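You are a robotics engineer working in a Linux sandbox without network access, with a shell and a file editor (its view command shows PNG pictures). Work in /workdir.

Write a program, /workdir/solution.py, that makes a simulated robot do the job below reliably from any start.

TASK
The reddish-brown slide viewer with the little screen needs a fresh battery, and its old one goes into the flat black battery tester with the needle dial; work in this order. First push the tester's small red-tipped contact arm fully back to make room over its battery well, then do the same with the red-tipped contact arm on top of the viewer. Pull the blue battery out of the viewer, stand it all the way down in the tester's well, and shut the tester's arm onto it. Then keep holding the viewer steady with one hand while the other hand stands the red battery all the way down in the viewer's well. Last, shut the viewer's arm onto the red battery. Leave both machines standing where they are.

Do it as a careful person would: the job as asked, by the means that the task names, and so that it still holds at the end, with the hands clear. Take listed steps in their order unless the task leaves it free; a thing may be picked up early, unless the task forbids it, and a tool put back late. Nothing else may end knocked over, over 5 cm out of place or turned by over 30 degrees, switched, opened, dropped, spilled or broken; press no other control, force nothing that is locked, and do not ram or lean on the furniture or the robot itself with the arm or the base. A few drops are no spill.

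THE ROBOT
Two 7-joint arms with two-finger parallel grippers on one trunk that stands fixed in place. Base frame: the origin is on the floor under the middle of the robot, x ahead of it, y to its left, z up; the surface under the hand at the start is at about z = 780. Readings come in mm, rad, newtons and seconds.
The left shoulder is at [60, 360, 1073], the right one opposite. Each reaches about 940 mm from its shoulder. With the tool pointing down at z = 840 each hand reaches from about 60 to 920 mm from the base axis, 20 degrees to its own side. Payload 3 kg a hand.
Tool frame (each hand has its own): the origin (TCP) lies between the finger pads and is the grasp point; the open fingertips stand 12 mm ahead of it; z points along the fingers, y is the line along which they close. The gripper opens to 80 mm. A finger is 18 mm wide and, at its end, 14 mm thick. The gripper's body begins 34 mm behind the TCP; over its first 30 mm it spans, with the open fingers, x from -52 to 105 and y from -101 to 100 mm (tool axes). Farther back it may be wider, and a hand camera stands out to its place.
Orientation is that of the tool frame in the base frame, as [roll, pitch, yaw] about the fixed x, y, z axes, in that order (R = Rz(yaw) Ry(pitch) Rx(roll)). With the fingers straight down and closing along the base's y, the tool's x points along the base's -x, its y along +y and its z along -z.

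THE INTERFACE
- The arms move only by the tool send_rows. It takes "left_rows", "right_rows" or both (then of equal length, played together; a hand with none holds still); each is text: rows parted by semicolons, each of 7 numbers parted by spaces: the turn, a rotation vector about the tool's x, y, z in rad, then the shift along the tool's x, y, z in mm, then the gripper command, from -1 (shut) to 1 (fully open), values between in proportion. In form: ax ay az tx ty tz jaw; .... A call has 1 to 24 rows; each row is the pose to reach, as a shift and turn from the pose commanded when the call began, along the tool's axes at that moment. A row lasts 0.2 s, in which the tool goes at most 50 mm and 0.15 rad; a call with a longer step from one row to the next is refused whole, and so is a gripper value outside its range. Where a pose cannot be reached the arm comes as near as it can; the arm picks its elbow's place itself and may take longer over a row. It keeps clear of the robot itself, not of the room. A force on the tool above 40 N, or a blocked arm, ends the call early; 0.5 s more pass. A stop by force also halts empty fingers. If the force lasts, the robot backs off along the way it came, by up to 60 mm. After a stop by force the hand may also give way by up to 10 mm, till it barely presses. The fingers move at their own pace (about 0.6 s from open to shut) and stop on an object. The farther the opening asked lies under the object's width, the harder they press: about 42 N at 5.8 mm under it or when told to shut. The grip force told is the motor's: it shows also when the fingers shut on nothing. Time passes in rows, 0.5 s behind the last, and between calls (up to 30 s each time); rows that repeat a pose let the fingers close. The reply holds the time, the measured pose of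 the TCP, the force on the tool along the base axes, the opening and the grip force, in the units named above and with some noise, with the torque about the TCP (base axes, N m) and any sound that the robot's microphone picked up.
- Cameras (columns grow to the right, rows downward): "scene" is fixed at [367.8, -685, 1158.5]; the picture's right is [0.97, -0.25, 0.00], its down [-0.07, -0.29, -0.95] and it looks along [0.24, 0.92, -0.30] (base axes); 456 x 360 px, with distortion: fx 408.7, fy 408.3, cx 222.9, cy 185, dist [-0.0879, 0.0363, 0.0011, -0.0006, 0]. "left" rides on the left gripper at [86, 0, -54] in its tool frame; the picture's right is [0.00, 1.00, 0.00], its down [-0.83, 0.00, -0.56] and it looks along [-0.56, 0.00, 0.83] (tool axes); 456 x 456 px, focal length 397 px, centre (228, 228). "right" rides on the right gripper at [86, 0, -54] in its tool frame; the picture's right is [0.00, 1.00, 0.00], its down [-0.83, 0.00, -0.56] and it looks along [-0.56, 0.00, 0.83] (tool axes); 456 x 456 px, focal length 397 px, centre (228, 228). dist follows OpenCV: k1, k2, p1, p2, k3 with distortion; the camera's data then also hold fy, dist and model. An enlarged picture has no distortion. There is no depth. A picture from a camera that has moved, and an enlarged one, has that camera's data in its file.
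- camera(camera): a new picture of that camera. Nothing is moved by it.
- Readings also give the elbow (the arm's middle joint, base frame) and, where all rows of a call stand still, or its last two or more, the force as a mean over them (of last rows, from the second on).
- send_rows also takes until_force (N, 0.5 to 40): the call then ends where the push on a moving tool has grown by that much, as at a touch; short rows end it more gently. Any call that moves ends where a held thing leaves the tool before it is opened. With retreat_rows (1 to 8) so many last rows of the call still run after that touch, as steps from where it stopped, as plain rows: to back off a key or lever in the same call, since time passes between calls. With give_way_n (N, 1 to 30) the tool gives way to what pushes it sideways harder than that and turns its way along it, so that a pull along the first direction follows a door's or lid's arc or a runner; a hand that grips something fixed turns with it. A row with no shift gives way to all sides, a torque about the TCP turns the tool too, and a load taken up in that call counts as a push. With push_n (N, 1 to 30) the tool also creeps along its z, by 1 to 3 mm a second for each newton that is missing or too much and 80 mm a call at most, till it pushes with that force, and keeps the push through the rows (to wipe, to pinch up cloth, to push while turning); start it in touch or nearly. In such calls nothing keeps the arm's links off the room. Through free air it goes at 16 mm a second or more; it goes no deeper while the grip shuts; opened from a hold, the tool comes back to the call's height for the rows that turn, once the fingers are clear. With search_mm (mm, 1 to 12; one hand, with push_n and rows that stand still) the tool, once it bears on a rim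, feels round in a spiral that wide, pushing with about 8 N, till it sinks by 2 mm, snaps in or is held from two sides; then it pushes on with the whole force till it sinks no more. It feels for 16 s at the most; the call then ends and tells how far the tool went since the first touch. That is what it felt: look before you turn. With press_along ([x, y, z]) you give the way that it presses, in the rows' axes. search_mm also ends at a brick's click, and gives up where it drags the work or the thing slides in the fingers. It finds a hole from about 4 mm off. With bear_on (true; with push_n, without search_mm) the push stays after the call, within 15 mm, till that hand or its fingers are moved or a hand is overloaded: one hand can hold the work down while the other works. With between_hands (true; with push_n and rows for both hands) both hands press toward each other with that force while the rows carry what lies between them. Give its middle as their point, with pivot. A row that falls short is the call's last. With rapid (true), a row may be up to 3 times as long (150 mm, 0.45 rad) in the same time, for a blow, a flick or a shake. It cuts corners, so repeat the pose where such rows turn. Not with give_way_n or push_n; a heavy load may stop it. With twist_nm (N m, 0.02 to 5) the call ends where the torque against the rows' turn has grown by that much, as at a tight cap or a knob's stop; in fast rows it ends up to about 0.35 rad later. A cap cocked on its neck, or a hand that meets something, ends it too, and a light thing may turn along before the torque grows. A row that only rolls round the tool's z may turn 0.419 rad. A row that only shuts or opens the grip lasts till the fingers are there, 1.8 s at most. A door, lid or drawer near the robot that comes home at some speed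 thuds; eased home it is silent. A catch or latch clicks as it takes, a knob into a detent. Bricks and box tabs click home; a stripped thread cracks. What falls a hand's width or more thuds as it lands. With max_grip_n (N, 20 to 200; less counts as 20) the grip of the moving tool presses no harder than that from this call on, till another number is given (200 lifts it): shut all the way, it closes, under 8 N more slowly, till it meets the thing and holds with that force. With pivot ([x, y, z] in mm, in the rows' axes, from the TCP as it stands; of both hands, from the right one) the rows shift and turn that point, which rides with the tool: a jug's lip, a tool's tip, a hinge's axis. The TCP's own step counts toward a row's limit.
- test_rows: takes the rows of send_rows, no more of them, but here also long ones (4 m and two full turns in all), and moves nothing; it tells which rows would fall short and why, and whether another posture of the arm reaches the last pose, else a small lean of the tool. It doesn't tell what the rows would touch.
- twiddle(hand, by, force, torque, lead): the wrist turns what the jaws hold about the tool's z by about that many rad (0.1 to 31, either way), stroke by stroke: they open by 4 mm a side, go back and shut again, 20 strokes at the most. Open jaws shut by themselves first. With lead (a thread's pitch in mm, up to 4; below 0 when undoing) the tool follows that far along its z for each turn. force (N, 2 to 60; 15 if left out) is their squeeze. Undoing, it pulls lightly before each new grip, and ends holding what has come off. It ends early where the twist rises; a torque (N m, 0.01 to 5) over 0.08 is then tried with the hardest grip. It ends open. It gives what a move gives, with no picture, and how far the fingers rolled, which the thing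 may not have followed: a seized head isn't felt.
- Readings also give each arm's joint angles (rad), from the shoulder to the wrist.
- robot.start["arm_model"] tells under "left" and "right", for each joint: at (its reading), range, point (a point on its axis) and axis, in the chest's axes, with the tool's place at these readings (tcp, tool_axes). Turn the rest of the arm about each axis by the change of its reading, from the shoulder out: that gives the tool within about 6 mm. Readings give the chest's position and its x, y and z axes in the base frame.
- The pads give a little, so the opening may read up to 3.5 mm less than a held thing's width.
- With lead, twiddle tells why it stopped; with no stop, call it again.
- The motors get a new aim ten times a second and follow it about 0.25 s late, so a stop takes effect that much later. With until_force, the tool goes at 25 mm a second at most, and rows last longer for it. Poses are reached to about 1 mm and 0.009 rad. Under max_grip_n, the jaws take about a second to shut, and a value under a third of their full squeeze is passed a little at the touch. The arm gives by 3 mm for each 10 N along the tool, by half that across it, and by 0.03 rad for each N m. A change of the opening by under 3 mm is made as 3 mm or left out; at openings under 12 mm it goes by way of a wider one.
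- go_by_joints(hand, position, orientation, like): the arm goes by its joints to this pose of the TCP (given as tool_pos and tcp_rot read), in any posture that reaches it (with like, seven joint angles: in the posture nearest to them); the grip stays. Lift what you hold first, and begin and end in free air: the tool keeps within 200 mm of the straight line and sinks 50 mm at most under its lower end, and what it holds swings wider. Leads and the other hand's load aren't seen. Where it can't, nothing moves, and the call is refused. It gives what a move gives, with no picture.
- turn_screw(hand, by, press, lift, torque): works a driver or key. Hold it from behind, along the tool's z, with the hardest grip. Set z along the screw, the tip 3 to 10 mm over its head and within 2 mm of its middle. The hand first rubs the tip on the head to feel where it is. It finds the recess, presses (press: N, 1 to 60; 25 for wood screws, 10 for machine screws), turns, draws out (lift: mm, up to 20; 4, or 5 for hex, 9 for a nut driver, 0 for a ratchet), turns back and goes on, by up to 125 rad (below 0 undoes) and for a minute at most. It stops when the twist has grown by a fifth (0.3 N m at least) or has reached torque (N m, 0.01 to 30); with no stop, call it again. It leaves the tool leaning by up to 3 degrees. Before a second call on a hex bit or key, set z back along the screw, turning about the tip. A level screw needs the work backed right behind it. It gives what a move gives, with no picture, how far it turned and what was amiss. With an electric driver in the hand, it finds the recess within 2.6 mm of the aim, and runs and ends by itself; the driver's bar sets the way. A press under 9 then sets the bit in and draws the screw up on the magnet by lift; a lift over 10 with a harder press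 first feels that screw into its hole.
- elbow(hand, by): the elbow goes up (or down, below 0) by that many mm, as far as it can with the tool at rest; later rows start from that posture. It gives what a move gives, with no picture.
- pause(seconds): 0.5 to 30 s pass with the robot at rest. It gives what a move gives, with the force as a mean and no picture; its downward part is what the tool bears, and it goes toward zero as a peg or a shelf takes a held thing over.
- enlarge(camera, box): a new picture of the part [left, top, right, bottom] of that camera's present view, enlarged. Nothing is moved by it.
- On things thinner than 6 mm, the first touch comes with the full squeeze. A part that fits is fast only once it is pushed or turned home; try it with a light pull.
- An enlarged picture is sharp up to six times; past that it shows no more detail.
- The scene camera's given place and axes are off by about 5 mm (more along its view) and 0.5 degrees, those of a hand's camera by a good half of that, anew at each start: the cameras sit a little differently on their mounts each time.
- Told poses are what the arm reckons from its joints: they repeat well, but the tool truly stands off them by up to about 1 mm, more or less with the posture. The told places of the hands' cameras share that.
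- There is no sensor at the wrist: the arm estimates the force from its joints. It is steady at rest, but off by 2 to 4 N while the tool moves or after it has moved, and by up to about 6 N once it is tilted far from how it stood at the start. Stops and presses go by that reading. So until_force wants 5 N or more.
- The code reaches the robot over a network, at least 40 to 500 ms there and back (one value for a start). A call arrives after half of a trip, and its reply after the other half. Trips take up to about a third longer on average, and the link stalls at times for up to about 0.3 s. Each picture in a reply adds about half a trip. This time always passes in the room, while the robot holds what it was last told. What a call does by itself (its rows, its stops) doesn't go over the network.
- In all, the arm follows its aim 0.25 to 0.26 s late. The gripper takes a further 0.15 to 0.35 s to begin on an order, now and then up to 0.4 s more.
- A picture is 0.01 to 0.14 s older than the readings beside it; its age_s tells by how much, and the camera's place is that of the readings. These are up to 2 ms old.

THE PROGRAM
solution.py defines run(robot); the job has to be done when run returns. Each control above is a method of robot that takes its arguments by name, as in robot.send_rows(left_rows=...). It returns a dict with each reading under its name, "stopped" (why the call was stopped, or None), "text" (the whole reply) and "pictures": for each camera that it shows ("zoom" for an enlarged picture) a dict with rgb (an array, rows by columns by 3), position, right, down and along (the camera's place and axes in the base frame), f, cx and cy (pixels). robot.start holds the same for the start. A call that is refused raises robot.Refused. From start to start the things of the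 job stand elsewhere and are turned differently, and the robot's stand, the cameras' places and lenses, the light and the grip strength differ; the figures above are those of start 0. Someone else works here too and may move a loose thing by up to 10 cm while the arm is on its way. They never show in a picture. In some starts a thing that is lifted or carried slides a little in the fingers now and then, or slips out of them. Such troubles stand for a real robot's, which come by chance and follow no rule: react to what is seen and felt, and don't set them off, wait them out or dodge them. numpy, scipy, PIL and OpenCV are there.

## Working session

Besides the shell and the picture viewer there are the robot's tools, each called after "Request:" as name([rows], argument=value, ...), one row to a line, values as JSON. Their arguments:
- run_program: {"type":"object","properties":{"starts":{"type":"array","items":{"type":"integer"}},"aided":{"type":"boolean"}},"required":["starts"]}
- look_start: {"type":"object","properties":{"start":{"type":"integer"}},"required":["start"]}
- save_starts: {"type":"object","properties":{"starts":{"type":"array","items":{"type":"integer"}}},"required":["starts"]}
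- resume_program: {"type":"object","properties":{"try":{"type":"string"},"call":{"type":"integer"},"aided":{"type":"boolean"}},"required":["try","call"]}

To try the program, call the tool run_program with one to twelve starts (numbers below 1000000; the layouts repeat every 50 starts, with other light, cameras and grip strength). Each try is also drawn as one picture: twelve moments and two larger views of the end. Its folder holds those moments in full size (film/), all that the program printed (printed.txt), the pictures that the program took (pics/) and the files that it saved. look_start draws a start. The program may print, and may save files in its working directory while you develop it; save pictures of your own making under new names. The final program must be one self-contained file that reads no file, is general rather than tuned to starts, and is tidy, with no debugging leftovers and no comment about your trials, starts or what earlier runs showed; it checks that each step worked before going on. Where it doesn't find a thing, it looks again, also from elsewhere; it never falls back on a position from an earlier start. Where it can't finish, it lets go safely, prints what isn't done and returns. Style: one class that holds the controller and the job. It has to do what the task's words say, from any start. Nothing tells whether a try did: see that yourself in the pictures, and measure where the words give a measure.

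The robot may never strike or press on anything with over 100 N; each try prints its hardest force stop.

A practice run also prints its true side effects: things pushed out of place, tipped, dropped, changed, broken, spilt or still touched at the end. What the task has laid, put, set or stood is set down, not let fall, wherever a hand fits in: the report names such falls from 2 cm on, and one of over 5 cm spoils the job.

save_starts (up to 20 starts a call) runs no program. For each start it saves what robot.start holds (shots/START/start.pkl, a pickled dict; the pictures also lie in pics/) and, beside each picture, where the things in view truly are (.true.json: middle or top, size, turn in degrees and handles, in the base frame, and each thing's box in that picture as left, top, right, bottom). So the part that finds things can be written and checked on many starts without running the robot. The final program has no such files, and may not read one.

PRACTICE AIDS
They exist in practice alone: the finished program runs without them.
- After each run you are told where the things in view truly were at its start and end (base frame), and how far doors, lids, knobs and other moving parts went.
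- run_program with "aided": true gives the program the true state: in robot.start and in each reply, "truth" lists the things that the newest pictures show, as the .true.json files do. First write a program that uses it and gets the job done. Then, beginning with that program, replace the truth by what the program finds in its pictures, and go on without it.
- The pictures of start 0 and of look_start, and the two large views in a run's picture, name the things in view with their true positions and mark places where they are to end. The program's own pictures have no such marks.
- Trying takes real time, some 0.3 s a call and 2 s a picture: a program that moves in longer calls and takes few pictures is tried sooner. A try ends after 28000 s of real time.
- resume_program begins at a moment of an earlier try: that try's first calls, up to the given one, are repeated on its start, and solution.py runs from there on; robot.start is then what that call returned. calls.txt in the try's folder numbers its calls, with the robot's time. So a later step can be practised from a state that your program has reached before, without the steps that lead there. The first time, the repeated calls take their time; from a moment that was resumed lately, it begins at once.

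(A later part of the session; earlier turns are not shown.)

```bash
cd /workdir && cat src/40_see.py src/50_look.py
```

```text
    # ---------------------------------------------------------------- seeing

    def view(self, hand):
        """A picture of the hand's camera, with the camera's told place and the arms that may be in its way."""
        picture = self.robot.camera(camera=hand)["pictures"][hand]
        rgb, place = picture["rgb"].astype("f4"), np.array(picture["position"])
        balls = [self.balls(side, self.joints(side)[None], self.state[side + "_gripper_width"]) for side in HANDS]
        centres, radii = np.vstack([b[0][0] for b in balls]), np.hstack([b[1] for b in balls])
        apart = (np.linalg.norm(centres - place, axis=1) > radii) & (radii > 5)
        return dict(hand=hand, rgb=rgb, logs=np.log(rgb + 10), place=place, centres=centres[apart], radii=radii[apart],
                    axes=np.stack([picture[key] for key in ("right", "down", "along")], 1),
                    f=picture["f"], middle=np.array([picture["cx"], picture["cy"]]) - 0.5)

    def eye(self, view, mount=None):
        """The camera's place and axes, corrected by how it sits on its mount."""
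        mount = self.mount[view["hand"]] if mount is None else mount
        return view["place"] + view["axes"] @ mount[:3], view["axes"] @ Rotation.from_rotvec(mount[3:]).as_matrix()

    def pixels(self, view, points, mount=None):
        place, axes = self.eye(view, mount)
        local = (points - place) @ axes
        return view["middle"] + view["f"] * local[..., :2] / np.maximum(local[..., 2:], 1)

    def in_sight(self, view, points, own):
        """Which points lie in the picture with nothing before them; own names the boxes that they belong to."""
        rays = self.eye(view)[0] - points
        clear = (np.abs(self.pixels(view, points) - view["middle"]) < view["middle"] - 5).all(1)
        for owner, part, origin, axes, low, high in self.boxes():
            if not own(owner, part):
                bounds = (np.array([low, high])[:, None] - (points - origin) @ axes) / (rays @ axes + 1e-9)
                clear &= bounds.max(0).min(1) < np.maximum(bounds.min(0).max(1), 0.01)
        offsets = view["centres"] - points[:, None]
        nearest = np.clip(offsets @ rays[..., None] / (rays * rays).sum(1)[:, None, None], 0, 1) * rays[:, None]
        return clear & (np.linalg.norm(offsets - nearest, axis=2) > 0.9 * view["radii"]).all(1)

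    def scan(self, view, figure, guesses, shifts, width):
        """The guesses, each shifted so that its figure lies best on edges, to within width mm; the best come first."""
        width = max(1.2, width * view["f"] / np.linalg.norm(guesses[0][:3] - view["place"]))
        soft, scores = cv2.GaussianBlur(view["logs"], (0, 0), 0.6 * width), []
        for guess in guesses:
            lines = figure(guess)
            middles, lefts = across(self.pixels(view, lines[:, :2] + shifts[:, None, None]))
            rise = sample(soft, middles + width * lefts) - sample(soft, middles - width * lefts)
            scores.append(np.tanh((rise * lines[:, 2]).sum(-1) / 0.5).mean(1))
        return [np.r_[guesses[i][:3] + shifts[scores[i].argmax()], guesses[i][3:]] for i in np.argsort(-np.max(scores, 1))]

    def match(self, view, lines, reach):
        """For each stroke the nearest clear edge within reach pixels: its pixel, its normal and the trust in it."""
        ends = self.pixels(view, lines[:, :2])
        middles, lefts = across(ends)
        steps = np.arange(-reach - 2, reach + 2.1, 0.5)
        rgb = sum(sample(view["rgb"], (k * ends[:, 0] + (1 - k) * ends[:, 1])[:, None] + steps[:, None] * lefts[:, None])
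                  for k in (0.25, 0.5, 0.75)) / 3
        signal = (rgb / (rgb.mean(1, keepdims=True) + 10) * lines[:, None, 2]).sum(-1)
        rise = 6 * gaussian_filter1d(signal, 1.8, order=1, mode="nearest")
        before, at, after = rise[:, :-2], rise[:, 1:-1], rise[:, 2:]
        merit = np.tanh(at / 0.3) * ((at >= before) & (at > after)) * np.exp(-(steps[1:-1] / reach) ** 2 / 2)
        rows, best = np.arange(len(lines)), merit.argmax(1)
        before, at, after = before[rows, best], at[rows, best], after[rows, best]
        offsets = steps[best + 1] + np.clip(0.25 * (after - before) / (2 * at - before - after + 1e-9), -0.5, 0.5)
        length = np.linalg.norm(ends[:, 1] - ends[:, 0], axis=1)
        worth = np.clip(length / 2.5, 0, 1)
        return middles + offsets[:, None] * lefts, lefts, worth * np.clip((at - 0.08) / 0.15, 0, 1) * (merit.max(1) > 0), worth

    def refine(self, view, figure, pose, prior, spread, own):
        """Fit a figure to the picture's edges. Gives its pose, how much of it shows and the share that fits."""
        shown = self.in_sight(view, figure(pose)[:, :2].mean(1), own)
        if not shown.any():
            return dict(pose=pose, shown=0, share=0.0)
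        scale = view["f"] / np.linalg.norm(pose[:3] - view["place"])

        def misfits(pose, mount=None):
            return ((self.pixels(view, figure(pose)[shown, :2].mean(1), mount) - targets) * lefts).sum(1)

        for reach in (2.0 + 1.5 * scale, 2.0 + 0.5 * scale, 2.0):
            targets, lefts, trust, worth = self.match(view, figure(pose)[shown], round(reach))
            pose = solve(misfits, trust, pose, prior, np.array(spread, float), reach / 2)
        good = trust * (np.abs(misfits(pose)) < 0.7 + 0.15 * scale)
        return dict(pose=pose, shown=worth.sum(), share=good.sum() / max(worth.sum(), 1), misfits=misfits, trust=good, mask=shown)

    def sight_machine(self, view, name, near, slack=0.6):
        """Fit the marks on a machine's top to the picture, near a pose."""
        coarse, fine = top_figure(name, 6), top_figure(name, 3)
        guesses = near + np.outer(np.linspace(-0.1, 0.1, 7), [0, 0, 0, 1])
        steps = np.arange(-9, 9.1, 1.5)
        pose = self.scan(view, lambda pose: placed(coarse, pose[:3], about_z(pose[3])), guesses,
                         combinations(steps, steps, [0]), 1.3)[0]
        known, self.machine = self.machine, dict(self.machine, **{name: pose})
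        fit = self.refine(view, lambda pose: placed(fine, pose[:3], about_z(pose[3])), pose,
                          np.r_[near[:2], self.table, near[3]], (4, 4, slack, 0.06),
                          lambda owner, part: (owner, part) == (name, "body"))
        self.machine = known
        return fit

    def level(self, view, height):
        """A grid over the table at some height, the picture's colours there, and which of them it shows."""
        xs, ys = np.arange(300, 900, GRID), np.arange(-600, 520, GRID)
        grid = combinations(xs, ys, [self.table + height]).reshape(len(xs), len(ys), 3)
        pixels = self.pixels(view, grid)
        inside = (np.abs(pixels - view["middle"]) < view["middle"]).all(-1)
        return grid, sample(view["logs"], pixels), inside

    def seek_machine(self, view, name):
        """The best fit of a machine anywhere in the picture and turned any way."""
        grid, logs, inside = self.level(view, TOP[name])
        if not inside.any():
            return dict(shown=0, share=0.0)
        logs = (logs - np.median(logs[inside], axis=0)) * inside[..., None]
        slopes = np.array(np.gradient(cv2.GaussianBlur(logs.mean(-1), (0, 0), 0.8)), "f4")
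        slopes /= np.hypot(*slopes) + 0.08
        middle, yaws, scores = np.array([-35, -22, TOP[name]]), np.radians(np.arange(-180, 180, 4)), []
        marks = placed(top_figure(name, 2), -middle, np.eye(3))
        for yaw in yaws:
            lines = placed(marks, 0, about_z(yaw))
            middles, rights = across(lines[:, :2, :2] / GRID)
            kernel = np.zeros((71, 71, 2), "f4")
            np.add.at(kernel, tuple(np.rint(middles + 35).astype(int).T), -rights * lines[:, 2, :1])
            scores.append(sum(cv2.filter2D(slopes[k], -1, kernel[..., k]) for k in (0, 1)))
        scores, fits = np.array(scores) * (cv2.GaussianBlur(logs @ PAINT[name], (0, 0), 2) > 0.25), []
        for _ in range(4):
            turn, row, column = np.unravel_index(scores.argmax(), scores.shape)
            scores[:, max(row - 4, 0):row + 5, max(column - 4, 0):column + 5] = -np.inf
            pose = np.r_[grid[row, column] - about_z(yaws[turn]) @ middle, yaws[turn]]
            fits.append(self.sight_machine(view, name, pose, 4))
        return max(fits, key=lambda fit: fit["share"] * min(fit["shown"], 40))

    def fit_mount(self, hand, name, fits):
        """Find how the camera sits on its mount from fits of one machine in pictures from all round."""
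        def misfits(values):
            return np.concatenate([fit["misfits"](np.r_[values[:2], self.table, values[2]], values[3:]) for fit in fits])

        prior = np.r_[fits[0]["pose"][[0, 1, 3]], np.zeros(6)]
        values, spread = prior, np.array([10, 10, 0.1, 3, 3, 4, 0.006, 0.006, 0.006])
        for tolerance in (50, 3, 1):
            values = solve(misfits, np.concatenate([fit["trust"] for fit in fits]), values, prior, spread, tolerance)
        self.machine[name], self.mount[hand] = np.r_[values[:2], self.table, values[2]], values[3:]

    def sight_arm(self, view, name):
        """Fit the red tip of a machine's contact arm to the picture; the pose's last value is the arm's angle."""
        origin, axes = self.frame(name)

        def corners(pose):
            return pose[:3] + TIP_CORNERS @ arm_axes(pose[3]) @ axes.T

        def outline(pose):
            hull = cv2.convexHull(self.pixels(view, corners(pose)).astype("f4"), clockwise=True, returnPoints=False)
            return np.append(hull, hull[0])

        guesses = [np.r_[origin + axes @ hinge(name), angle] for angle in np.radians(np.arange(-2, 104, 1.5))]
        pose = self.scan(view, lambda pose: strokes(corners(pose)[outline(pose)], TINT["red"], 2), guesses,
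                         np.zeros((1, 3)), 0.7)[0]
        lines = strokes(TIP_CORNERS[outline(pose)], TINT["red"], 2)
        fit = self.refine(view, lambda pose: placed(lines, pose[:3], axes @ arm_axes(pose[3]).T), pose, pose,
                          (0.1, 0.1, 0.1, 0.1), lambda owner, part: (owner, part) == (name, "arm"))
        tips = self.pixels(view, np.array([corners(fit["pose"] + [0, 0, 0, turn]).mean(0) for turn in (0, 0.05)]))
        return dict(fit, telling=np.linalg.norm(tips[1] - tips[0]))

    def sight_cell(self, view, colour, guesses, shifts, spread, owner=None, tries=1):
        """Fit a battery to the picture, starting from the likeliest of the guesses and shifts."""
        eye = self.eye(view)[0]

        def figure(pose):
            return cell_figure(colour, pose, eye)

        def own(whose, part):
            return part == "cell" and whose in (colour, owner)

        fits = [self.refine(view, figure, pose, pose, spread, own) for pose in self.scan(view, figure, guesses, shifts, 1.2)[:tries]]
        return max(fits, key=lambda fit: fit["share"])

    def sight_loose(self, view, colour, near):
        """Fit a battery that stands or lies close to a pose."""
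        steps, lying = np.arange(-12, 12.1, 1.5), near[4] > 1
        guesses = near + np.outer(np.linspace(-0.3, 0.3, 7) if lying else [0], [0, 0, 0, 1, 0])
        return self.sight_cell(view, colour, guesses, combinations(steps, steps, [0]), (4, 4, 0.5, 0.1 * lying, 0))

    def sight_in_well(self, view, colour, name):
        steps = np.arange(-2, 2.1, 1)
        return self.sight_cell(view, colour, [cell_pose(self.frame(name)[0] + FLOOR[name] * UP, UP)],
                               combinations(steps, steps, [0]), (1, 1, 0.5, 0, 0), name)

    def sight_load(self, view, colour):
        """Fit the battery in the camera's own hand, where it may have slid and turned between the fingers."""
        tcp, turn = self.tool(view["hand"])
        foot, axis = np.array(self.carried[view["hand"]]) @ turn.T
        ahead = np.cross(turn[:, 1], UP)
        heading, tilt, guesses = np.arctan2(ahead[1], ahead[0]), np.arctan2(axis @ ahead, axis[2]), []
        for angle in np.linspace(-0.5, 0.5, 21):
            middle = Rotation.from_rotvec(angle * turn[:, 1]).apply(foot + axis * CELL_LENGTH / 2)
            guesses.append(np.r_[tcp + middle, heading, tilt + angle])
        steps, axes = np.arange(-2, 2.1, 1), [ahead, UP, turn[:, 1]]
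        kept = self.sight_cell(view, colour, guesses[10:11], combinations(steps, steps, steps) @ axes, (1, 1, 1, 0, 0.001))
        shifts = combinations(np.arange(-9, 9.1, 1.2), np.arange(-12, 6.1, 1.5), steps[1:-1]) @ axes
        slid = self.sight_cell(view, colour, guesses, shifts, (3, 3, 3, 0, 0.1), tries=8)
        return slid if (slid["share"] - kept["share"]) * slid["shown"] > 6 else kept

    def support(self, place):
        """The height above the table of what lies beneath a place."""
        for name in self.machine:
            origin, axes = self.frame(name)
            local = ((place - origin) @ axes)[:2]
            if (local > BODY[name][0][:2]).all() and (local < BODY[name][1][:2]).all():
                return TOP[name]
        return 0.0

    def patches(self, view, tint, height, count):
        """The places at some height where small patches stand out most by a tint."""
        grid, logs, inside = self.level(view, height)
        raised = cv2.morphologyEx(cv2.GaussianBlur(logs @ tint, (0, 0), 1), cv2.MORPH_TOPHAT, np.ones((19, 19)))
        amount, spots = cv2.GaussianBlur(np.clip(raised - 0.1, 0, 0.5), (0, 0), 2.5) * inside, []
        while amount.max() > 0.04 and len(spots) < count:
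            spots.append(grid.reshape(-1, 3)[amount.argmax()])
            amount[np.linalg.norm(grid - spots[-1], axis=-1) < 28] = 0
        return spots

    def vividness(self, view, colour, pose):
        """By how much the near side of a battery's label outdoes its silver head in the colour's tint."""
        foot, axis = cell_ends(pose)
        near = np.cross(axis, np.cross(self.eye(view)[0] - foot, axis))
        label = foot + CELL_RADIUS * near / np.linalg.norm(near) + np.outer(np.arange(8, 34, 2), axis)
        tints = sample(view["logs"], self.pixels(view, np.vstack([label, foot + GRIP_HEIGHT * axis]))) @ TINT[colour]
        return np.percentile(tints[:-1], 70) - tints[-1]

    def seek_cell(self, view, colour):
        """The best fit of a battery that stands or lies anywhere on the table or on a machine."""
        eye, steps, fits = self.eye(view)[0], np.arange(-15, 15.1, 2), []
        labels, caps = self.patches(view, TINT[colour], 18, 8), self.patches(view, SILVER, CAP, 8)
        for number, spot in enumerate(labels + caps):
            for height in (0, *TOP.values()):
                x, y, z = spot + (eye - spot) * height / (eye - spot)[2]
                if self.support(np.array([x, y, z])) == height:
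                    standing = [np.array([x, y, self.table + height + CELL_LENGTH / 2, 0, 0])]
                    lying = [np.array([x, y, self.table + height + CELL_RADIUS, heading, np.pi / 2])
                             for heading in np.radians(np.arange(0, 360, 12))]
                    fits += [self.sight_cell(view, colour, guesses, combinations(steps, steps, [0]), (4, 4, 1.5, turn, 0))
                             for guesses, turn in ((standing, 0), (lying, 0.1))[:1 + (number < len(labels))]]
        fits = [fit for fit in fits if self.vividness(view, colour, fit["pose"]) > VIVID[colour]]
        return max(fits, key=lambda fit: fit["share"] * min(fit["shown"], 35), default=dict(shown=0, share=0.0))

    # ---------------------------------------------------------------- looking

    def face(self, name, lean, hands=HANDS):
        """Point one of the hands at a machine from a little way off, for its camera to see it. Gives the hand, or None."""
        origin, axes = self.frame(name)
        heading, extra = self.random.uniform((0, -0.4), (2 * np.pi, 0.4), (100, 2)).T
        turns = attitude(heading, lean + extra, 0)
        places = origin + axes @ [-25, -8, TOP[name]] - 130 * turns[:, :, 2]
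        ways = [way for hand in hands for way in self.feasible(
            hand, turns, places[:, None], 25 * np.abs(extra), lambda owner, part: False, 0.1, 80)]
        return next((way["hand"] for way in cheapest(self.nearby(ways))[:4] if self.take_up(way)), None)

    def overlook(self, hand, x, y):
        """Hold the hand's camera high above a place on the table, looking straight down."""
        swivel = np.linspace(-1.5, 1.5, 7)
        turns = attitude(np.pi + swivel, CAMERA_TILT, np.pi)
        places = np.array([x, y, self.table + 480]) - turns @ CAMERA_PLACE
        ways = self.feasible(hand, turns, places[:, None], 18 * np.abs(swivel), lambda owner, part: False, 0, 80)
        return any(self.take_up(way) for way in ways[:2])

    def looks(self):
        """Pictures from where the hands are, from over each open and empty well, and from high above the table."""
        self.let_go()
        yield from map(self.view, HANDS)
        for name in list(self.machine):
            hand = self.is_open(name) and not self.loaded[name] and self.face(name, 0.2)
            if hand:
                yield self.view(hand)
        for hand, x, y in LOOKOUTS:
            if self.overlook(hand, x, y):
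                yield self.view(hand)

    def find_machines(self, *names):
        missing = list(names)
        for view in self.looks():
            for name in missing.copy():
                fit = self.seek_machine(view, name)
                if trusted(fit, 40, 0.75):
                    self.machine[name] = np.r_[fit["pose"][:2], self.table, fit["pose"][3]]
                    missing.remove(name)
            if not missing:
                return
        raise RuntimeError(f"the {missing[0]} is nowhere to be seen")

    def find_cell(self, colour):
        for view in self.looks():
            for name in self.machine:
                if self.is_open(name) and not self.loaded[name] and self.in_well(view, colour, name):
                    self.loaded[name] = colour
                    return
            fit = self.seek_cell(view, colour)
            if trusted(fit, 30, 0.62):
                self.loose[colour] = fit["pose"]
                return
        raise RuntimeError(f"the {colour} battery is nowhere to be seen")

    def calibrate(self, hand):
        """Roll the hand above a machine and work out from three pictures how its camera is mounted."""
        low, high = self.chain[hand]["low"][6], self.chain[hand]["high"][6]
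        for name in ("tester", "tester", "viewer", "viewer"):
            if self.face(name, 0, [hand]):
                posture, fits = self.joints(hand), []
                rolls = (low + high) / 2 + np.array([-1.9, 0, 1.9])
                for roll in rolls if posture[6] < rolls[1] else rolls[::-1]:
                    way = np.r_[posture[:6], roll]
                    if self.go(hand, way) or self.park(OTHER[hand]) and self.go(hand, way):
                        fits.append(self.sight_machine(self.view(hand), name, self.machine[name], 4))
                if sum(trusted(fit, 40) for fit in fits) == 3:
                    return self.fit_mount(hand, name, fits)
                self.find_machines(name)
        raise RuntimeError(f"the {hand} camera gets no clear view of either machine")

    def check_machine(self, view, name):
        """Correct the machine's pose by the picture. False if it has moved so that plans have to be made anew."""
        known = self.machine[name]
        way = self.eye(view)[0] - known[:3] - TOP[name] * UP
        if way[2] < 0.45 * np.linalg.norm(way):
            return True
        fit = self.sight_machine(view, name, known)
        if fit["shown"] < 20:
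            return True
        if not trusted(fit, 20):
            self.find_machines(name)
            return False
        self.machine[name] = fit["pose"]
        return np.linalg.norm(fit["pose"][:2] - known[:2]) < 8 and abs(fit["pose"][3] - known[3]) < 0.08

    def check_arm(self, hand, name):
        """Read the contact arm's angle from a picture that shows it well."""
        for _ in range(4):
            view = self.view(hand)
            if self.check_machine(view, name):
                fit = self.sight_arm(view, name)
                if trusted(fit, 10, 0.45) and fit["telling"] > 2.5:
                    self.angle[name] = fit["pose"][3]
                    return
            self.let_go()
            hand = self.face(name, 0.5) or hand
        raise RuntimeError(f"the {name}'s contact arm can't be made out")

    def check_load(self, view, colour, tilt=0.05):
        """Correct the carried battery's place in the hand by the picture. True if it is there and upright."""
        hand = view["hand"]
        if not self.carried[hand]:
            return False
        fit = self.sight_load(view, colour)
        tcp, turn = self.tool(hand)
        if trusted(fit, 22, 0.4):
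            foot, axis = cell_ends(fit["pose"])
            self.carried[hand] = ((foot - tcp) @ turn, axis @ turn)
        return turn[2] @ self.carried[hand][1] > np.cos(tilt)

    def in_well(self, view, colour, name):
        return trusted(self.sight_in_well(view, colour, name), 12, 0.3)

    def is_open(self, name):
        return self.angle[name] > ARM_OPEN - 0.07

    def is_shut(self, name):
        return self.angle[name] < ARM_SHUT + 0.04
```

```bash
cd /workdir && cat src/60_job.py src/90_run.py; cat dev/aid.py; cat dev/summ.py
```

```text
    # ---------------------------------------------------------------- the job

    def engage(self, name, ways_for, gap, steady=True):
        """Bring a hand to the start of one of the ways, with the other one holding the machine steady, or None."""
        if not (steady and self.still_held()):
            self.let_go()
        way, hold = self.pair_up(name, ways_for) if steady else (next(iter(cheapest(ways_for(2))), None), None)
        if hold is not self.holding:
            self.let_go()
        if way and self.carried[way["hand"]] and hold is not self.holding:
            self.take_up(way)
        if way and (hold is self.holding or self.hold(hold)):
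            if not self.carried[way["hand"]]:
                self.set_jaw(way["hand"], gap)
            if np.linalg.norm(self.joints(way["hand"]) - way["joints"]) < 0.05 or self.take_up(way):
                return way
        self.let_go()
        return None

    def swing(self, name, opening):
        """Push the machine's contact arm fully back, or shut it onto the battery, harder with each attempt."""
        presses = 0
        for _ in range(8):
            way = self.engage(name, lambda effort: self.ways_to_swing(name, opening, effort), 0)
            if not (way and self.check_machine(self.view(way["hand"]), name)):
                continue
            hand, (origin, axes) = way["hand"], self.frame(name)
            path = origin + (self.opening_path if opening else self.shutting_path)(name, axes.T @ way["turn"]) @ axes.T
            onward = axes @ (arm_axes(ARM_OPEN)[2] if opening else -UP)
            depth, force = (2 * presses, 8) if opening else (8 + 3 * presses, 14 + 7 * presses)
            if self.follow(hand, path[1:-1], step=[30, 6] + [9] * 8):
                self.follow(hand, [path[-1] + depth * onward], step=2, until_force=force)
                presses = min(presses + 1, 2)
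            back = self.aim[hand][0] - 10 * onward
            self.follow(hand, [back, back + (20 if opening else 40) * UP - 25 * way["turn"][:, 2]], step=[10, 30])
            self.angle[name] = ARM_OPEN if opening else ARM_SHUT
            self.check_arm(hand, name)
            if (self.is_open if opening else self.is_shut)(name):
                self.angle[name] = ARM_OPEN if opening else ARM_SHUT
                return
        raise RuntimeError(f"the {name}'s contact arm would not {'open' if opening else 'shut'}")

    def grasp(self, hand, pose, height):
        """Close the fingers on the battery at a pose and lift it to a height."""
        self.set_jaw(hand, 0)
        (tcp, turn), width = self.tool(hand), self.state[hand + "_gripper_width"]
        if width > 1.5 * CELL_RADIUS:
            squared = np.array([1, 0, 1] if width < 3 * CELL_RADIUS else [0, 1, 0]) * (cell_ends(pose)[1] @ turn)
            axis = squared / np.linalg.norm(squared)
            self.carried[hand] = ((pose[:3] - tcp) @ turn * [1, 0, 1] - axis * CELL_LENGTH / 2, axis)
        if not self.rise(hand, height):
            self.rise(hand, height)

    def release(self, hand, gap, height):
        self.carried[hand] = None
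        self.set_jaw(hand, gap)
        self.rise(hand, height)

    def pull(self, source, name):
        """Take the battery out of one machine's well, with a grip that suits the named machine too."""
        onward = self.ways_at_well(name, 2)
        way = self.engage(source, lambda effort: favour(self.ways_at_well(source, effort), onward), CELL_GAP)
        if way and self.check_machine(self.view(way["hand"]), source):
            hand, foot = way["hand"], self.frame(source)[0] + FLOOR[source] * UP
            place = foot - grip_offset(way["turn"])
            self.follow(hand, [place + 70 * UP, place + 30 * UP], step=25)
            if self.follow(hand, [place], step=5, until_force=10):
                self.grasp(hand, cell_pose(foot, UP), way["path"][0, 2])
            else:
                self.rise(hand, way["path"][0, 2])
            self.loaded[source] = None

    def pick(self, colour, name):
        """Take up a loose battery, if it stands with a grip that suits the named machine, watching it on the way down."""
        self.let_go()
        pose, ways = self.loose[colour], self.ways_to_pick(colour, 1) or self.ways_to_pick(colour, 4)
        if pose[4] < 1:
            goal, _ = self.pair_up(name, lambda effort: favour(self.ways_at_well(name, effort), ways))
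            ways = favour(ways, [goal] if goal else [])
        if not ways:
            self.loose.pop(colour)
            return
        way = cheapest(ways)[0]
        hand, height = way["hand"], way["path"][0, 2]
        self.set_jaw(hand, way["gap"])
        if not self.take_up(way):
            return
        for above in (32, 0, None):
            fit = self.sight_loose(self.view(hand), colour, self.loose[colour])
            if not trusted(fit, 20, 0.4):
                self.loose.pop(colour)
                break
            self.loose[colour] = fit["pose"]
            place = way["path"][-1] + fit["pose"][:3] - pose[:3]
            if np.linalg.norm(fit["pose"][:3] - pose[:3]) > 12 or abs(fit["pose"][3] - pose[3]) > 0.15:
                break
            if above is None:
                if np.linalg.norm(place - self.tool(hand)[0]) < 5:
                    return self.grasp(hand, self.loose.pop(colour), height)
            elif not self.follow(hand, [place + above * UP], step=5, until_force=10):
                break
        self.rise(hand, height)

    def set_down(self, hand, colour):
        """Put the carried battery on a free patch of the table."""
        self.let_go()
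        for _ in range(5):
            way = next(iter(self.ways_to_set_down(hand)), None) if self.carried[hand] else None
            if way and self.take_up(way) and (self.carried[hand] if way["lying"] else self.check_load(self.view(hand), colour, 0.12)):
                (place, turn), (foot, axis) = self.aim[hand], self.carried[hand]
                lowest = place[2] + turn[2] @ foot - self.table - CELL_RADIUS * way["lying"]
                self.follow(hand, place - np.outer([lowest - 8, lowest + 5], UP), step=[5, 2], until_force=7)
                pose = cell_pose(self.tool(hand)[0] + turn @ foot, turn @ axis)
                pose[[2, 4]] = (self.table + CELL_RADIUS, np.pi / 2) if way["lying"] else (self.table + CELL_LENGTH / 2, 0)
                self.loose[colour] = pose
                return self.release(hand, self.state[hand + "_gripper_width"] + 22, place[2])

    def lower(self, hand, colour, name):
        """Stand the carried battery all the way down in the well beneath it and let go; on the rim, try a little aside."""
        height, depth = self.aim[hand][0][2], TOP[name] - FLOOR[name]

        def seat():
            origin, axes = self.frame(name)
            foot, axis = self.carried[hand]
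            return origin + axes @ nudge + (FLOOR[name] + 10) * UP - self.aim[hand][1] @ (foot + 10 * axis)

        for nudge in NUDGES:
            view = self.view(hand)
            if not (self.check_machine(view, name) and self.check_load(view, colour)):
                return False
            place = seat()
            above = self.follow(hand, place + np.outer([78, depth + 6], UP), step=5, until_force=8)
            if above and self.check_load(self.view(hand), colour) and (name == "tester" or self.still_held()):
                if np.linalg.norm(seat() - place) > 1.2:
                    place = seat()
                self.follow(hand, place + np.outer([depth + 4, depth - 4, 4, -4], UP), step=[3, 2, 5, 2], until_force=7)
                if self.carried[hand] and self.tool(hand)[0][2] < place[2] + 6:
                    self.release(hand, CELL_GAP, height)
                    return True
            self.rise(hand, height)
            if name == "viewer" and not self.still_held():
                return False
        return False

    def insert(self, hand, colour, name):
        """Stand the carried battery in the machine's well; if that fails, on the table, to be gripped afresh."""
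        for _ in range(4):
            if not self.carried[hand]:
                return False
            way = self.engage(name, lambda effort: self.ways_at_well(name, effort), 0, name == "viewer")
            if way and self.lower(hand, colour, name):
                view = self.view(hand)
                if self.check_machine(view, name) and self.in_well(view, colour, name):
                    self.loaded[name] = colour
                else:
                    self.find_cell(colour)
                return self.loaded[name] == colour
        self.set_down(hand, colour)
        return False

    def bring(self, colour, name):
        """Get a battery from wherever it is into the machine's well."""
        for _ in range(20):
            source = next((source for source in self.loaded if self.loaded[source] == colour), None)
            if self.carrier():
                if self.insert(self.carrier(), colour, name):
                    return
            elif source:
                self.pull(source, name)
            elif colour in self.loose:
                self.pick(colour, name)
            else:
                self.find_cell(colour)
        raise RuntimeError(f"the {colour} battery would not go into the {name}")

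    def survey(self):
        self.find_machines("viewer", "tester")
        self.find_cell("red")
        for hand in HANDS:
            self.calibrate(hand)
        for _ in range(3):
            hand = self.face("viewer", 0)
            if hand and self.check_machine(self.view(hand), "viewer"):
                break

    def stand_clear(self, colour):
        """Put down what is still carried and take both hands away."""
        self.let_go()
        if self.carrier():
            self.set_down(self.carrier(), colour)
        for hand in sorted(HANDS, key=lambda hand: -self.tool(hand)[0][2]):
            self.park(hand)

    def work(self):
        steps = [("find the machines and the red battery", self.survey),
                 ("push the tester's contact arm back", lambda: self.swing("tester", True)),
                 ("push the viewer's contact arm back", lambda: self.swing("viewer", True)),
                 ("move the blue battery into the tester", lambda: self.bring("blue", "tester")),
                 ("shut the tester's contact arm", lambda: self.swing("tester", False)),
                 ("stand the red battery in the viewer", lambda: self.bring("red", "viewer")),
                 ("shut the viewer's contact arm", lambda: self.swing("viewer", False))]
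        try:
            while steps:
                steps[0][1]()
                steps.pop(0)
        except (RuntimeError, self.robot.Refused) as trouble:
            print(f"Stopped: {trouble}. Not done: {'; '.join(words for words, _ in steps)}.")
        self.stand_clear("red" if self.loaded["tester"] else "blue")


def run(robot):
    BatterySwap(robot).work()


import pickle, time, sys, traceback
T0=time.time();LOG=open('log.txt','w');DEPTH=[0];N=[0];TRUTH=[[]];B_=BatterySwap
def fmt(v):
        if 'rgb' in v: return '#%d'%v['n']
        if 'share' in v: return 'fit(%.0f %.2f %s%s)'%(v['shown'],v['share'],fmt(v.get('pose',0)),' tell %.1f'%v['telling'] if 'telling' in v else '')
        if 'cost' in v: return 'way(%s c%.0f lean%.2f%s)'%(v['hand'],v['cost'],np.arccos(-v['turn'][2,2]),' g%s'%fmt(v['grip']) if 'grip' in v else '')
        return '{'+', '.join('%s:%s'%(k,fmt(x)) for k,x in v.items())+'}'
    if isinstance(v,np.ndarray): return '['+' '.join(('%.1f' if abs(x)>7 else '%.3f')%x for x in v.ravel()[:9])+']'
    if isinstance(v,(tuple,list)): return '('+', '.join(map(fmt,v[:4]))+')'
    if callable(v): return '_'
    if isinstance(v,(float,np.floating)): return '%.2f'%v
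    return str(v)
def log(self,*a): print('%5.0f %4d %3d'%(self.state['time_s'],time.time()-T0,CALLS[0]),' '*DEPTH[0],*a,file=LOG,flush=True)
CALLS=[0]
def wrap_(name,enter=False,extra=None):
    f=getattr(B_,name)
    def g(self,*a,**k):
        if enter: log(self,'>',name,*map(fmt,a))
        DEPTH[0]+=1
        try: r=f(self,*a,**k)
        finally: DEPTH[0]-=1
        if not enter or r is not None or extra: log(self,'<' if enter else '=',name,*map(fmt,a),'->',fmt(r),extra(self,r,*a) if extra else '')
        return r
    setattr(B_,name,g)
def t_machine(self,r,view,name,*a):
    w=[t for t in view['truth'] if t['name'].startswith(name) and t['name'].endswith(' well')]
    if not w or 'pose' not in r: return ''
    e=r['pose'][:2]-w[0]['top'][:2];return 'ERR %.1f %.1f %.1f yaw %.1f'%(*e,r['pose'][2]-780,(np.degrees(r['pose'][3])-w[0]['yaw']+180)%360-180)
def t_arm(self,r,view,name):
    return ' '.join('deg %.1f TRUE %.1f'%(np.degrees(r['pose'][3]),t['now']) for t in view['truth'] if t['name']==name+' contact arm')
def t_cell(self,r,view,*a):
    B=[t for t in view['truth'] if t['name']=='battery']
    if not B or 'pose' not in r: return ''
    t=min(B,key=lambda t:np.linalg.norm(t['centre']-r['pose'][:3]));return 'ERR %.1f %.1f %.1f tilt %.1f TRUE %d'%(*(r['pose'][:3]-t['centre']),np.degrees(r['pose'][4]),t['tilt'])
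for n in 'swing pull pick set_down lower insert find_machines find_cell calibrate hold stand_clear'.split(): wrap_(n,True)
for n in 'pair_up face overlook'.split(): wrap_(n)
wrap_('fit_mount',extra=lambda self,r,hand,name,f:fmt(self.mount[hand])+fmt(self.machine[name]))
wrap_('grasp',extra=lambda self,r,hand,*a:'w %.1f'%self.state[hand+'_gripper_width'])
wrap_('release',extra=lambda self,r,hand,*a:'')
wrap_('seek_machine',extra=t_machine);wrap_('sight_arm',extra=t_arm)
for n in 'sight_loose sight_load sight_in_well seek_cell'.split(): wrap_(n,extra=t_cell)
_sm=B_.sight_machine
def _sm2(self,view,name,*a):
    r=_sm(self,view,name,*a)
    if sys._getframe(1).f_code.co_name!='seek_machine': log(self,'= sight_machine',fmt(view),name,fmt(r),t_machine(self,r,view,name))
    return r
B_.sight_machine=_sm2
_settle=B_.settle_aim
def _s2(self,hand,reply,place,turn):
    had=self.carrier();ok=_settle(self,hand,reply,place,turn);CALLS[0]+=1
    if reply['stopped']: log(self,'STOP',sys._getframe(2).f_code.co_name,reply['stopped'][:110],'short',fmt(place-self.tool(hand)[0]),'F',reply[hand+'_wrist_force'])
    elif not ok: log(self,'SHORT',sys._getframe(2).f_code.co_name,fmt(place-self.tool(hand)[0]),'F',reply[hand+'_wrist_force'])
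    if had and not self.carrier(): log(self,'LOST',had)
    return ok
B_.settle_aim=_s2
_view=B_.view
def _v2(self,hand):
    cam=self.robot.camera;got=[]
    class P:
        def camera(s,**k): got.append(cam(**k));return got[0]
    real,self.robot=self.robot,P()
    try: v=_view(self,hand)
    finally: self.robot=real
    T=got[0].get('truth') or [];T=T['things'] if isinstance(T,dict) else T
    N[0]+=1;CALLS[0]+=1;tag=sys._getframe(1).f_code.co_name;v.update(n=N[0],truth=T)
    pickle.dump(dict(pic=got[0]['pictures'][hand],truth=T,state={k:x for k,x in self.state.items() if k not in('pictures','truth','text')},hand=hand,tag=tag,
        me={k:getattr(self,k) for k in 'mount machine angle loaded loose carried'.split()}),open('%02d_%s_%s.pkl'%(N[0],hand,tag),'wb'))
    return v
B_.view=_v2
import sys,glob,re,numpy as np,collections
S=collections.defaultdict(list)
for run in sorted(glob.glob(f'/workdir/runs/{sys.argv[1]}*')):
    L=open(run+'/log.txt').read().split('\n');c=collections.Counter();odd=[]
    for i,l in enumerate(L):
        w=l.split()
        if len(w)<5: continue
        if w[3]=='>': c[w[4]]+=1
        if w[4] in('overlook','face'): c[w[4]]+=1
        m=re.search(r'fit\((\d+) ([\d.]+)',l)
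        if m and w[4] in('sight_machine','sight_arm','sight_load','sight_loose','sight_in_well'):
            sh,q=int(m[1]),float(m[2]);k=w[4]+' '+(w[6] if w[4] in('sight_machine','sight_arm','sight_load') else '')
            e=re.search(r'ERR (\S+) (\S+) (\S+)',l);a=re.search(r'tell ([\d.]+)\) deg (\S+) TRUE (\S+)',l)
            if a and float(a[1])>2.5: S[k+(' open' if float(a[3])>50 else ' shut')].append((sh,q,float(a[2])-float(a[3]),0,run))
            elif w[4]!='sight_arm' and sh>=12 and (c['swing'] or w[4]!='sight_machine'): S[k].append((sh,q,np.hypot(float(e[1]),float(e[2])) if e else np.nan,float(e[3]) if e else np.nan,run))
            t=re.search(r'tilt (\S+)',l)
            if w[4]=='sight_load' and t and abs(float(t[1]))>2 or q<{'sight_machine':.55,'sight_in_well':.3}.get(w[4],.45) and sh>=12: odd.append(l)
        elif 'STOP' in l and 'as much as' not in l or 'LOST' in l or w[-1]=='False' and w[3]!='>' or 'SHORT' in l and w[4] not in('rise','swing') or '(None, None)' in l: odd.append(l)
        elif 'STOP' in l and w[4] not in('hold','swing') and not(w[4]=='lower' and -6.5<float(re.search(r'short \[\S+ \S+ (\S+)\]',l)[1])<0): odd.append(l)
    norm=dict(find_machines=1,find_cell=1,calibrate=2,swing=4,pull=1,pick=1,insert=2,lower=2,stand_clear=1)
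    print(run.split('/')[-1],L[-2].split()[:3],{k:v for k,v in c.items() if norm.get(k)!=v},open(run+'/printed.txt').read()[:200].strip())
    for l in odd[:int(sys.argv[2]) if len(sys.argv)>2 else 8]: print('    ',re.sub(r' +',' ',l).replace('the force on the tool changed by as much as was asked; the commanded pose now','asked')[:170])
for k in sorted(S):
    a=np.array([r[:4] for r in S[k]]);q=lambda c:'%.2f/%.2f/%.2f'%tuple(np.nanpercentile(a[:,c],[0,50,100]))
    print(f'{k:24s}{len(a):3d} shown {q(0)} share {q(1)} | {q(2)} | {q(3)}',S[k][a[:,1].argmin()][4].split('_')[-1])
```

```bash
cd /workdir && sed -n '/bring\|pick red/,$p' runs/014_start77/log.txt | cut -c1-190 | head -70; ls runs/014_start77 | head -80 | tr '\n' ' '
```

```text
  191  372 115  > pick red viewer
  193  375 116   SHORT rise [1.400 0.400 6.900] F [1.0, -0.1, -3.4]
  193  376 116   = pair_up viewer _ -> (way(left c4 lean0.45 g[0.450 0.000]), way(right c9 lean1.04)) 
  199  386 120   = sight_loose #34 red [430.8 192.1 805.1 0.000 0.000] -> fit(68 0.84 [431.7 191.4 805.1 0.000 0.000]) ERR 0.7 2.4 0.1 tilt 0.0 TRUE 0
  202  390 122   = sight_loose #35 red [431.7 191.4 805.1 0.000 0.000] -> fit(68 0.87 [431.6 191.7 804.5 0.000 0.000]) ERR 0.6 2.7 -0.5 tilt 0.0 TRUE 0
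  204  394 124   = sight_loose #36 red [431.6 191.7 804.5 0.000 0.000] -> fit(67 0.73 [431.2 191.3 803.7 0.000 0.000]) ERR 0.2 2.3 -1.3 tilt 0.0 TRUE 0
  208  399 126    STOP rise stopped in row 7 (left hand): the held thing left the tool; the commanded pose is now the measured one short [0.253 0.089 9.8] F [-0.4, -0.9, -1.1]
  208  399 126    LOST left
  208  401 127   = grasp left [431.2 191.3 803.7 0.000 0.000] 910.64 -> None w 0.0
  208  401 127  > find_cell red
  208  402 128   = sight_in_well #37 red viewer -> fit(0 0.00 [588.0 -275.4 849.7 0.000 0.000]) ERR 6.0 -364.4 29.7 tilt 0.0 TRUE 0
  208  404 128   = seek_cell #37 red -> fit(0 0.00 0) 
  208  407 129   = sight_in_well #38 red viewer -> fit(29 0.11 [589.5 -274.3 849.9 0.000 0.000]) ERR 7.5 -363.3 29.9 tilt 0.0 TRUE 0
  208  408 129   = seek_cell #38 red -> fit(46 0.15 [582.2 -280.9 880.2 0.000 0.000]) ERR 0.2 -369.9 60.2 tilt 0.0 TRUE 0
  214  412 130   = face viewer 0.20 -> right 
  214  413 131   = sight_in_well #39 red viewer -> fit(36 0.05 [587.5 -272.4 849.7 0.000 0.000]) ERR 5.5 -361.4 29.7 tilt 0.0 TRUE 0
  214  414 131   = seek_cell #39 red -> fit(61 0.05 [591.4 -274.5 880.0 0.000 0.000]) ERR 9.4 -363.5 60.0 tilt 0.0 TRUE 0
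  219  421 132   = overlook right 590 -190 -> True 
  219  422 133   = sight_in_well #40 red viewer -> fit(32 0.26 [584.9 -275.5 849.7 0.000 0.000]) ERR 2.9 -364.5 29.7 tilt 0.0 TRUE 0
  219  424 133   = seek_cell #40 red -> fit(57 0.27 [354.3 -411.6 793.1 1.752 1.571]) ERR -227.7 -500.6 -26.9 tilt 90.0 TRUE 0
  223  429 134   = overlook left 590 140 -> True 
  223  430 135   = sight_in_well #41 red viewer -> fit(0 0.00 [587.0 -274.4 849.7 0.000 0.000]) ERR 5.0 -363.4 29.7 tilt 0.0 TRUE 0
  223  432 135   = seek_cell #41 red -> fit(44 0.35 [393.9 241.2 793.1 1.483 1.571]) ERR -188.1 152.2 -26.9 tilt 90.0 TRUE 0
  226  436 136   = overlook right 440 -330 -> True 
  226  437 137   = sight_in_well #42 red viewer -> fit(34 0.24 [584.9 -271.3 849.7 0.000 0.000]) ERR 2.9 -360.3 29.7 tilt 0.0 TRUE 0
  226  438 137   = seek_cell #42 red -> fit(55 0.28 [327.1 -112.5 793.0 0.876 1.571]) ERR -254.9 -201.5 -27.0 tilt 90.0 TRUE 0
  230  443 138   = overlook left 440 260 -> True 
  230  444 139   = sight_in_well #43 red viewer -> fit(0 0.00 [587.0 -271.4 849.7 0.000 0.000]) ERR 5.0 -360.4 29.7 tilt 0.0 TRUE 0
  230  446 139   = seek_cell #43 red -> fit(35 0.31 [583.7 92.5 833.0 0.024 1.571]) ERR 1.7 3.5 13.0 tilt 90.0 TRUE 0
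  234  452 140   = overlook right 450 -30 -> True 
  234  453 141   = sight_in_well #44 red viewer -> fit(0 0.00 [587.0 -272.4 849.7 0.000 0.000]) ERR 5.0 -361.4 29.7 tilt 0.0 TRUE 0
  234  454 141   = seek_cell #44 red -> fit(53 0.25 [335.1 75.3 793.1 0.857 1.571]) ERR -246.9 -13.7 -26.9 tilt 90.0 TRUE 0
  239  460 142   = overlook right 700 -300 -> True 
  239  461 143   = sight_in_well #45 red viewer -> fit(23 0.27 [589.4 -275.2 849.7 0.000 0.000]) ERR -210.6 204.8 44.7 tilt 0.0 TRUE 0
  239  462 143   = seek_cell #45 red -> fit(39 0.31 [583.7 -242.1 867.9 4.610 1.571]) ERR -216.3 237.9 62.9 tilt 90.0 TRUE 0
  243  468 144   = overlook left 700 30 -> True 
  243  469 145   = sight_in_well #46 red viewer -> fit(0 0.00 [585.0 -273.4 849.7 0.000 0.000]) ERR -215.0 206.6 44.7 tilt 0.0 TRUE 0
  243  470 145   = seek_cell #46 red -> fit(57 0.26 [579.6 149.4 833.3 6.051 1.571]) ERR -2.4 60.4 13.3 tilt 90.0 TRUE 0
  246  474 146   = overlook right 540 -500 -> True 
  246  475 147   = sight_in_well #47 red viewer -> fit(11 0.09 [585.6 -271.4 849.7 0.000 0.000]) ERR 3.6 -360.4 29.7 tilt 0.0 TRUE 0
  246  476 147   = seek_cell #47 red -> fit(39 0.55 [582.5 -282.9 867.8 3.156 1.571]) ERR 0.5 -371.9 47.8 tilt 90.0 TRUE 0
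  250  482 148   = overlook left 600 400 -> True 
  250  483 149   = sight_in_well #48 red viewer -> fit(0 0.00 [585.0 -275.4 849.7 0.000 0.000]) ERR 3.0 -364.4 29.7 tilt 0.0 TRUE 0
  250  485 149   = seek_cell #48 red -> fit(7 0.98 [333.9 406.5 793.1 1.516 1.571]) ERR -248.1 317.5 -26.9 tilt 90.0 TRUE 0
  250  485 149  > stand_clear red
01_left_looks.pkl 02_right_looks.pkl 03_left_looks.pkl 04_right_looks.pkl 05_right_looks.pkl 06_left_looks.pkl 07_left_calibrate.pkl 08_left_calibrate.pkl 09_left_calibrate.pkl 10_right_calibrate.pkl 11_right_calibrate.pkl 12_right_calibrate.pkl 13_right_survey.pkl 14_left_hold.pkl 15_right_swing.pkl 16_right_check_arm.pkl 17_right_hold.pkl 18_left_swing.pkl 19_left_check_arm.pkl 20_left_hold.pkl 21_right_pull.pkl 22_left_looks.pkl 23_left_hold.pkl 24_right_pull.pkl 25_right_lower.pkl 26_right_lower.pkl 27_right_lower.pkl 28_right_lower.pkl 29_right_lower.pkl 30_right_insert.pkl 31_left_hold.pkl 32_right_swing.pkl 33_right_check_arm.pkl 34_left_pick.pkl 35_left_pick.pkl 36_left_pick.pkl 37_left_looks.pkl 38_right_looks.pkl 39_right_looks.pkl 40_right_looks.pkl 41_left_looks.pkl 42_right_looks.pkl 43_left_looks.pkl 44_right_looks.pkl 45_right_looks.pkl 46_left_looks.pkl 47_right_looks.pkl 48_left_looks.pkl calls.txt film film.png log.txt pics printed.txt solution.py 
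```

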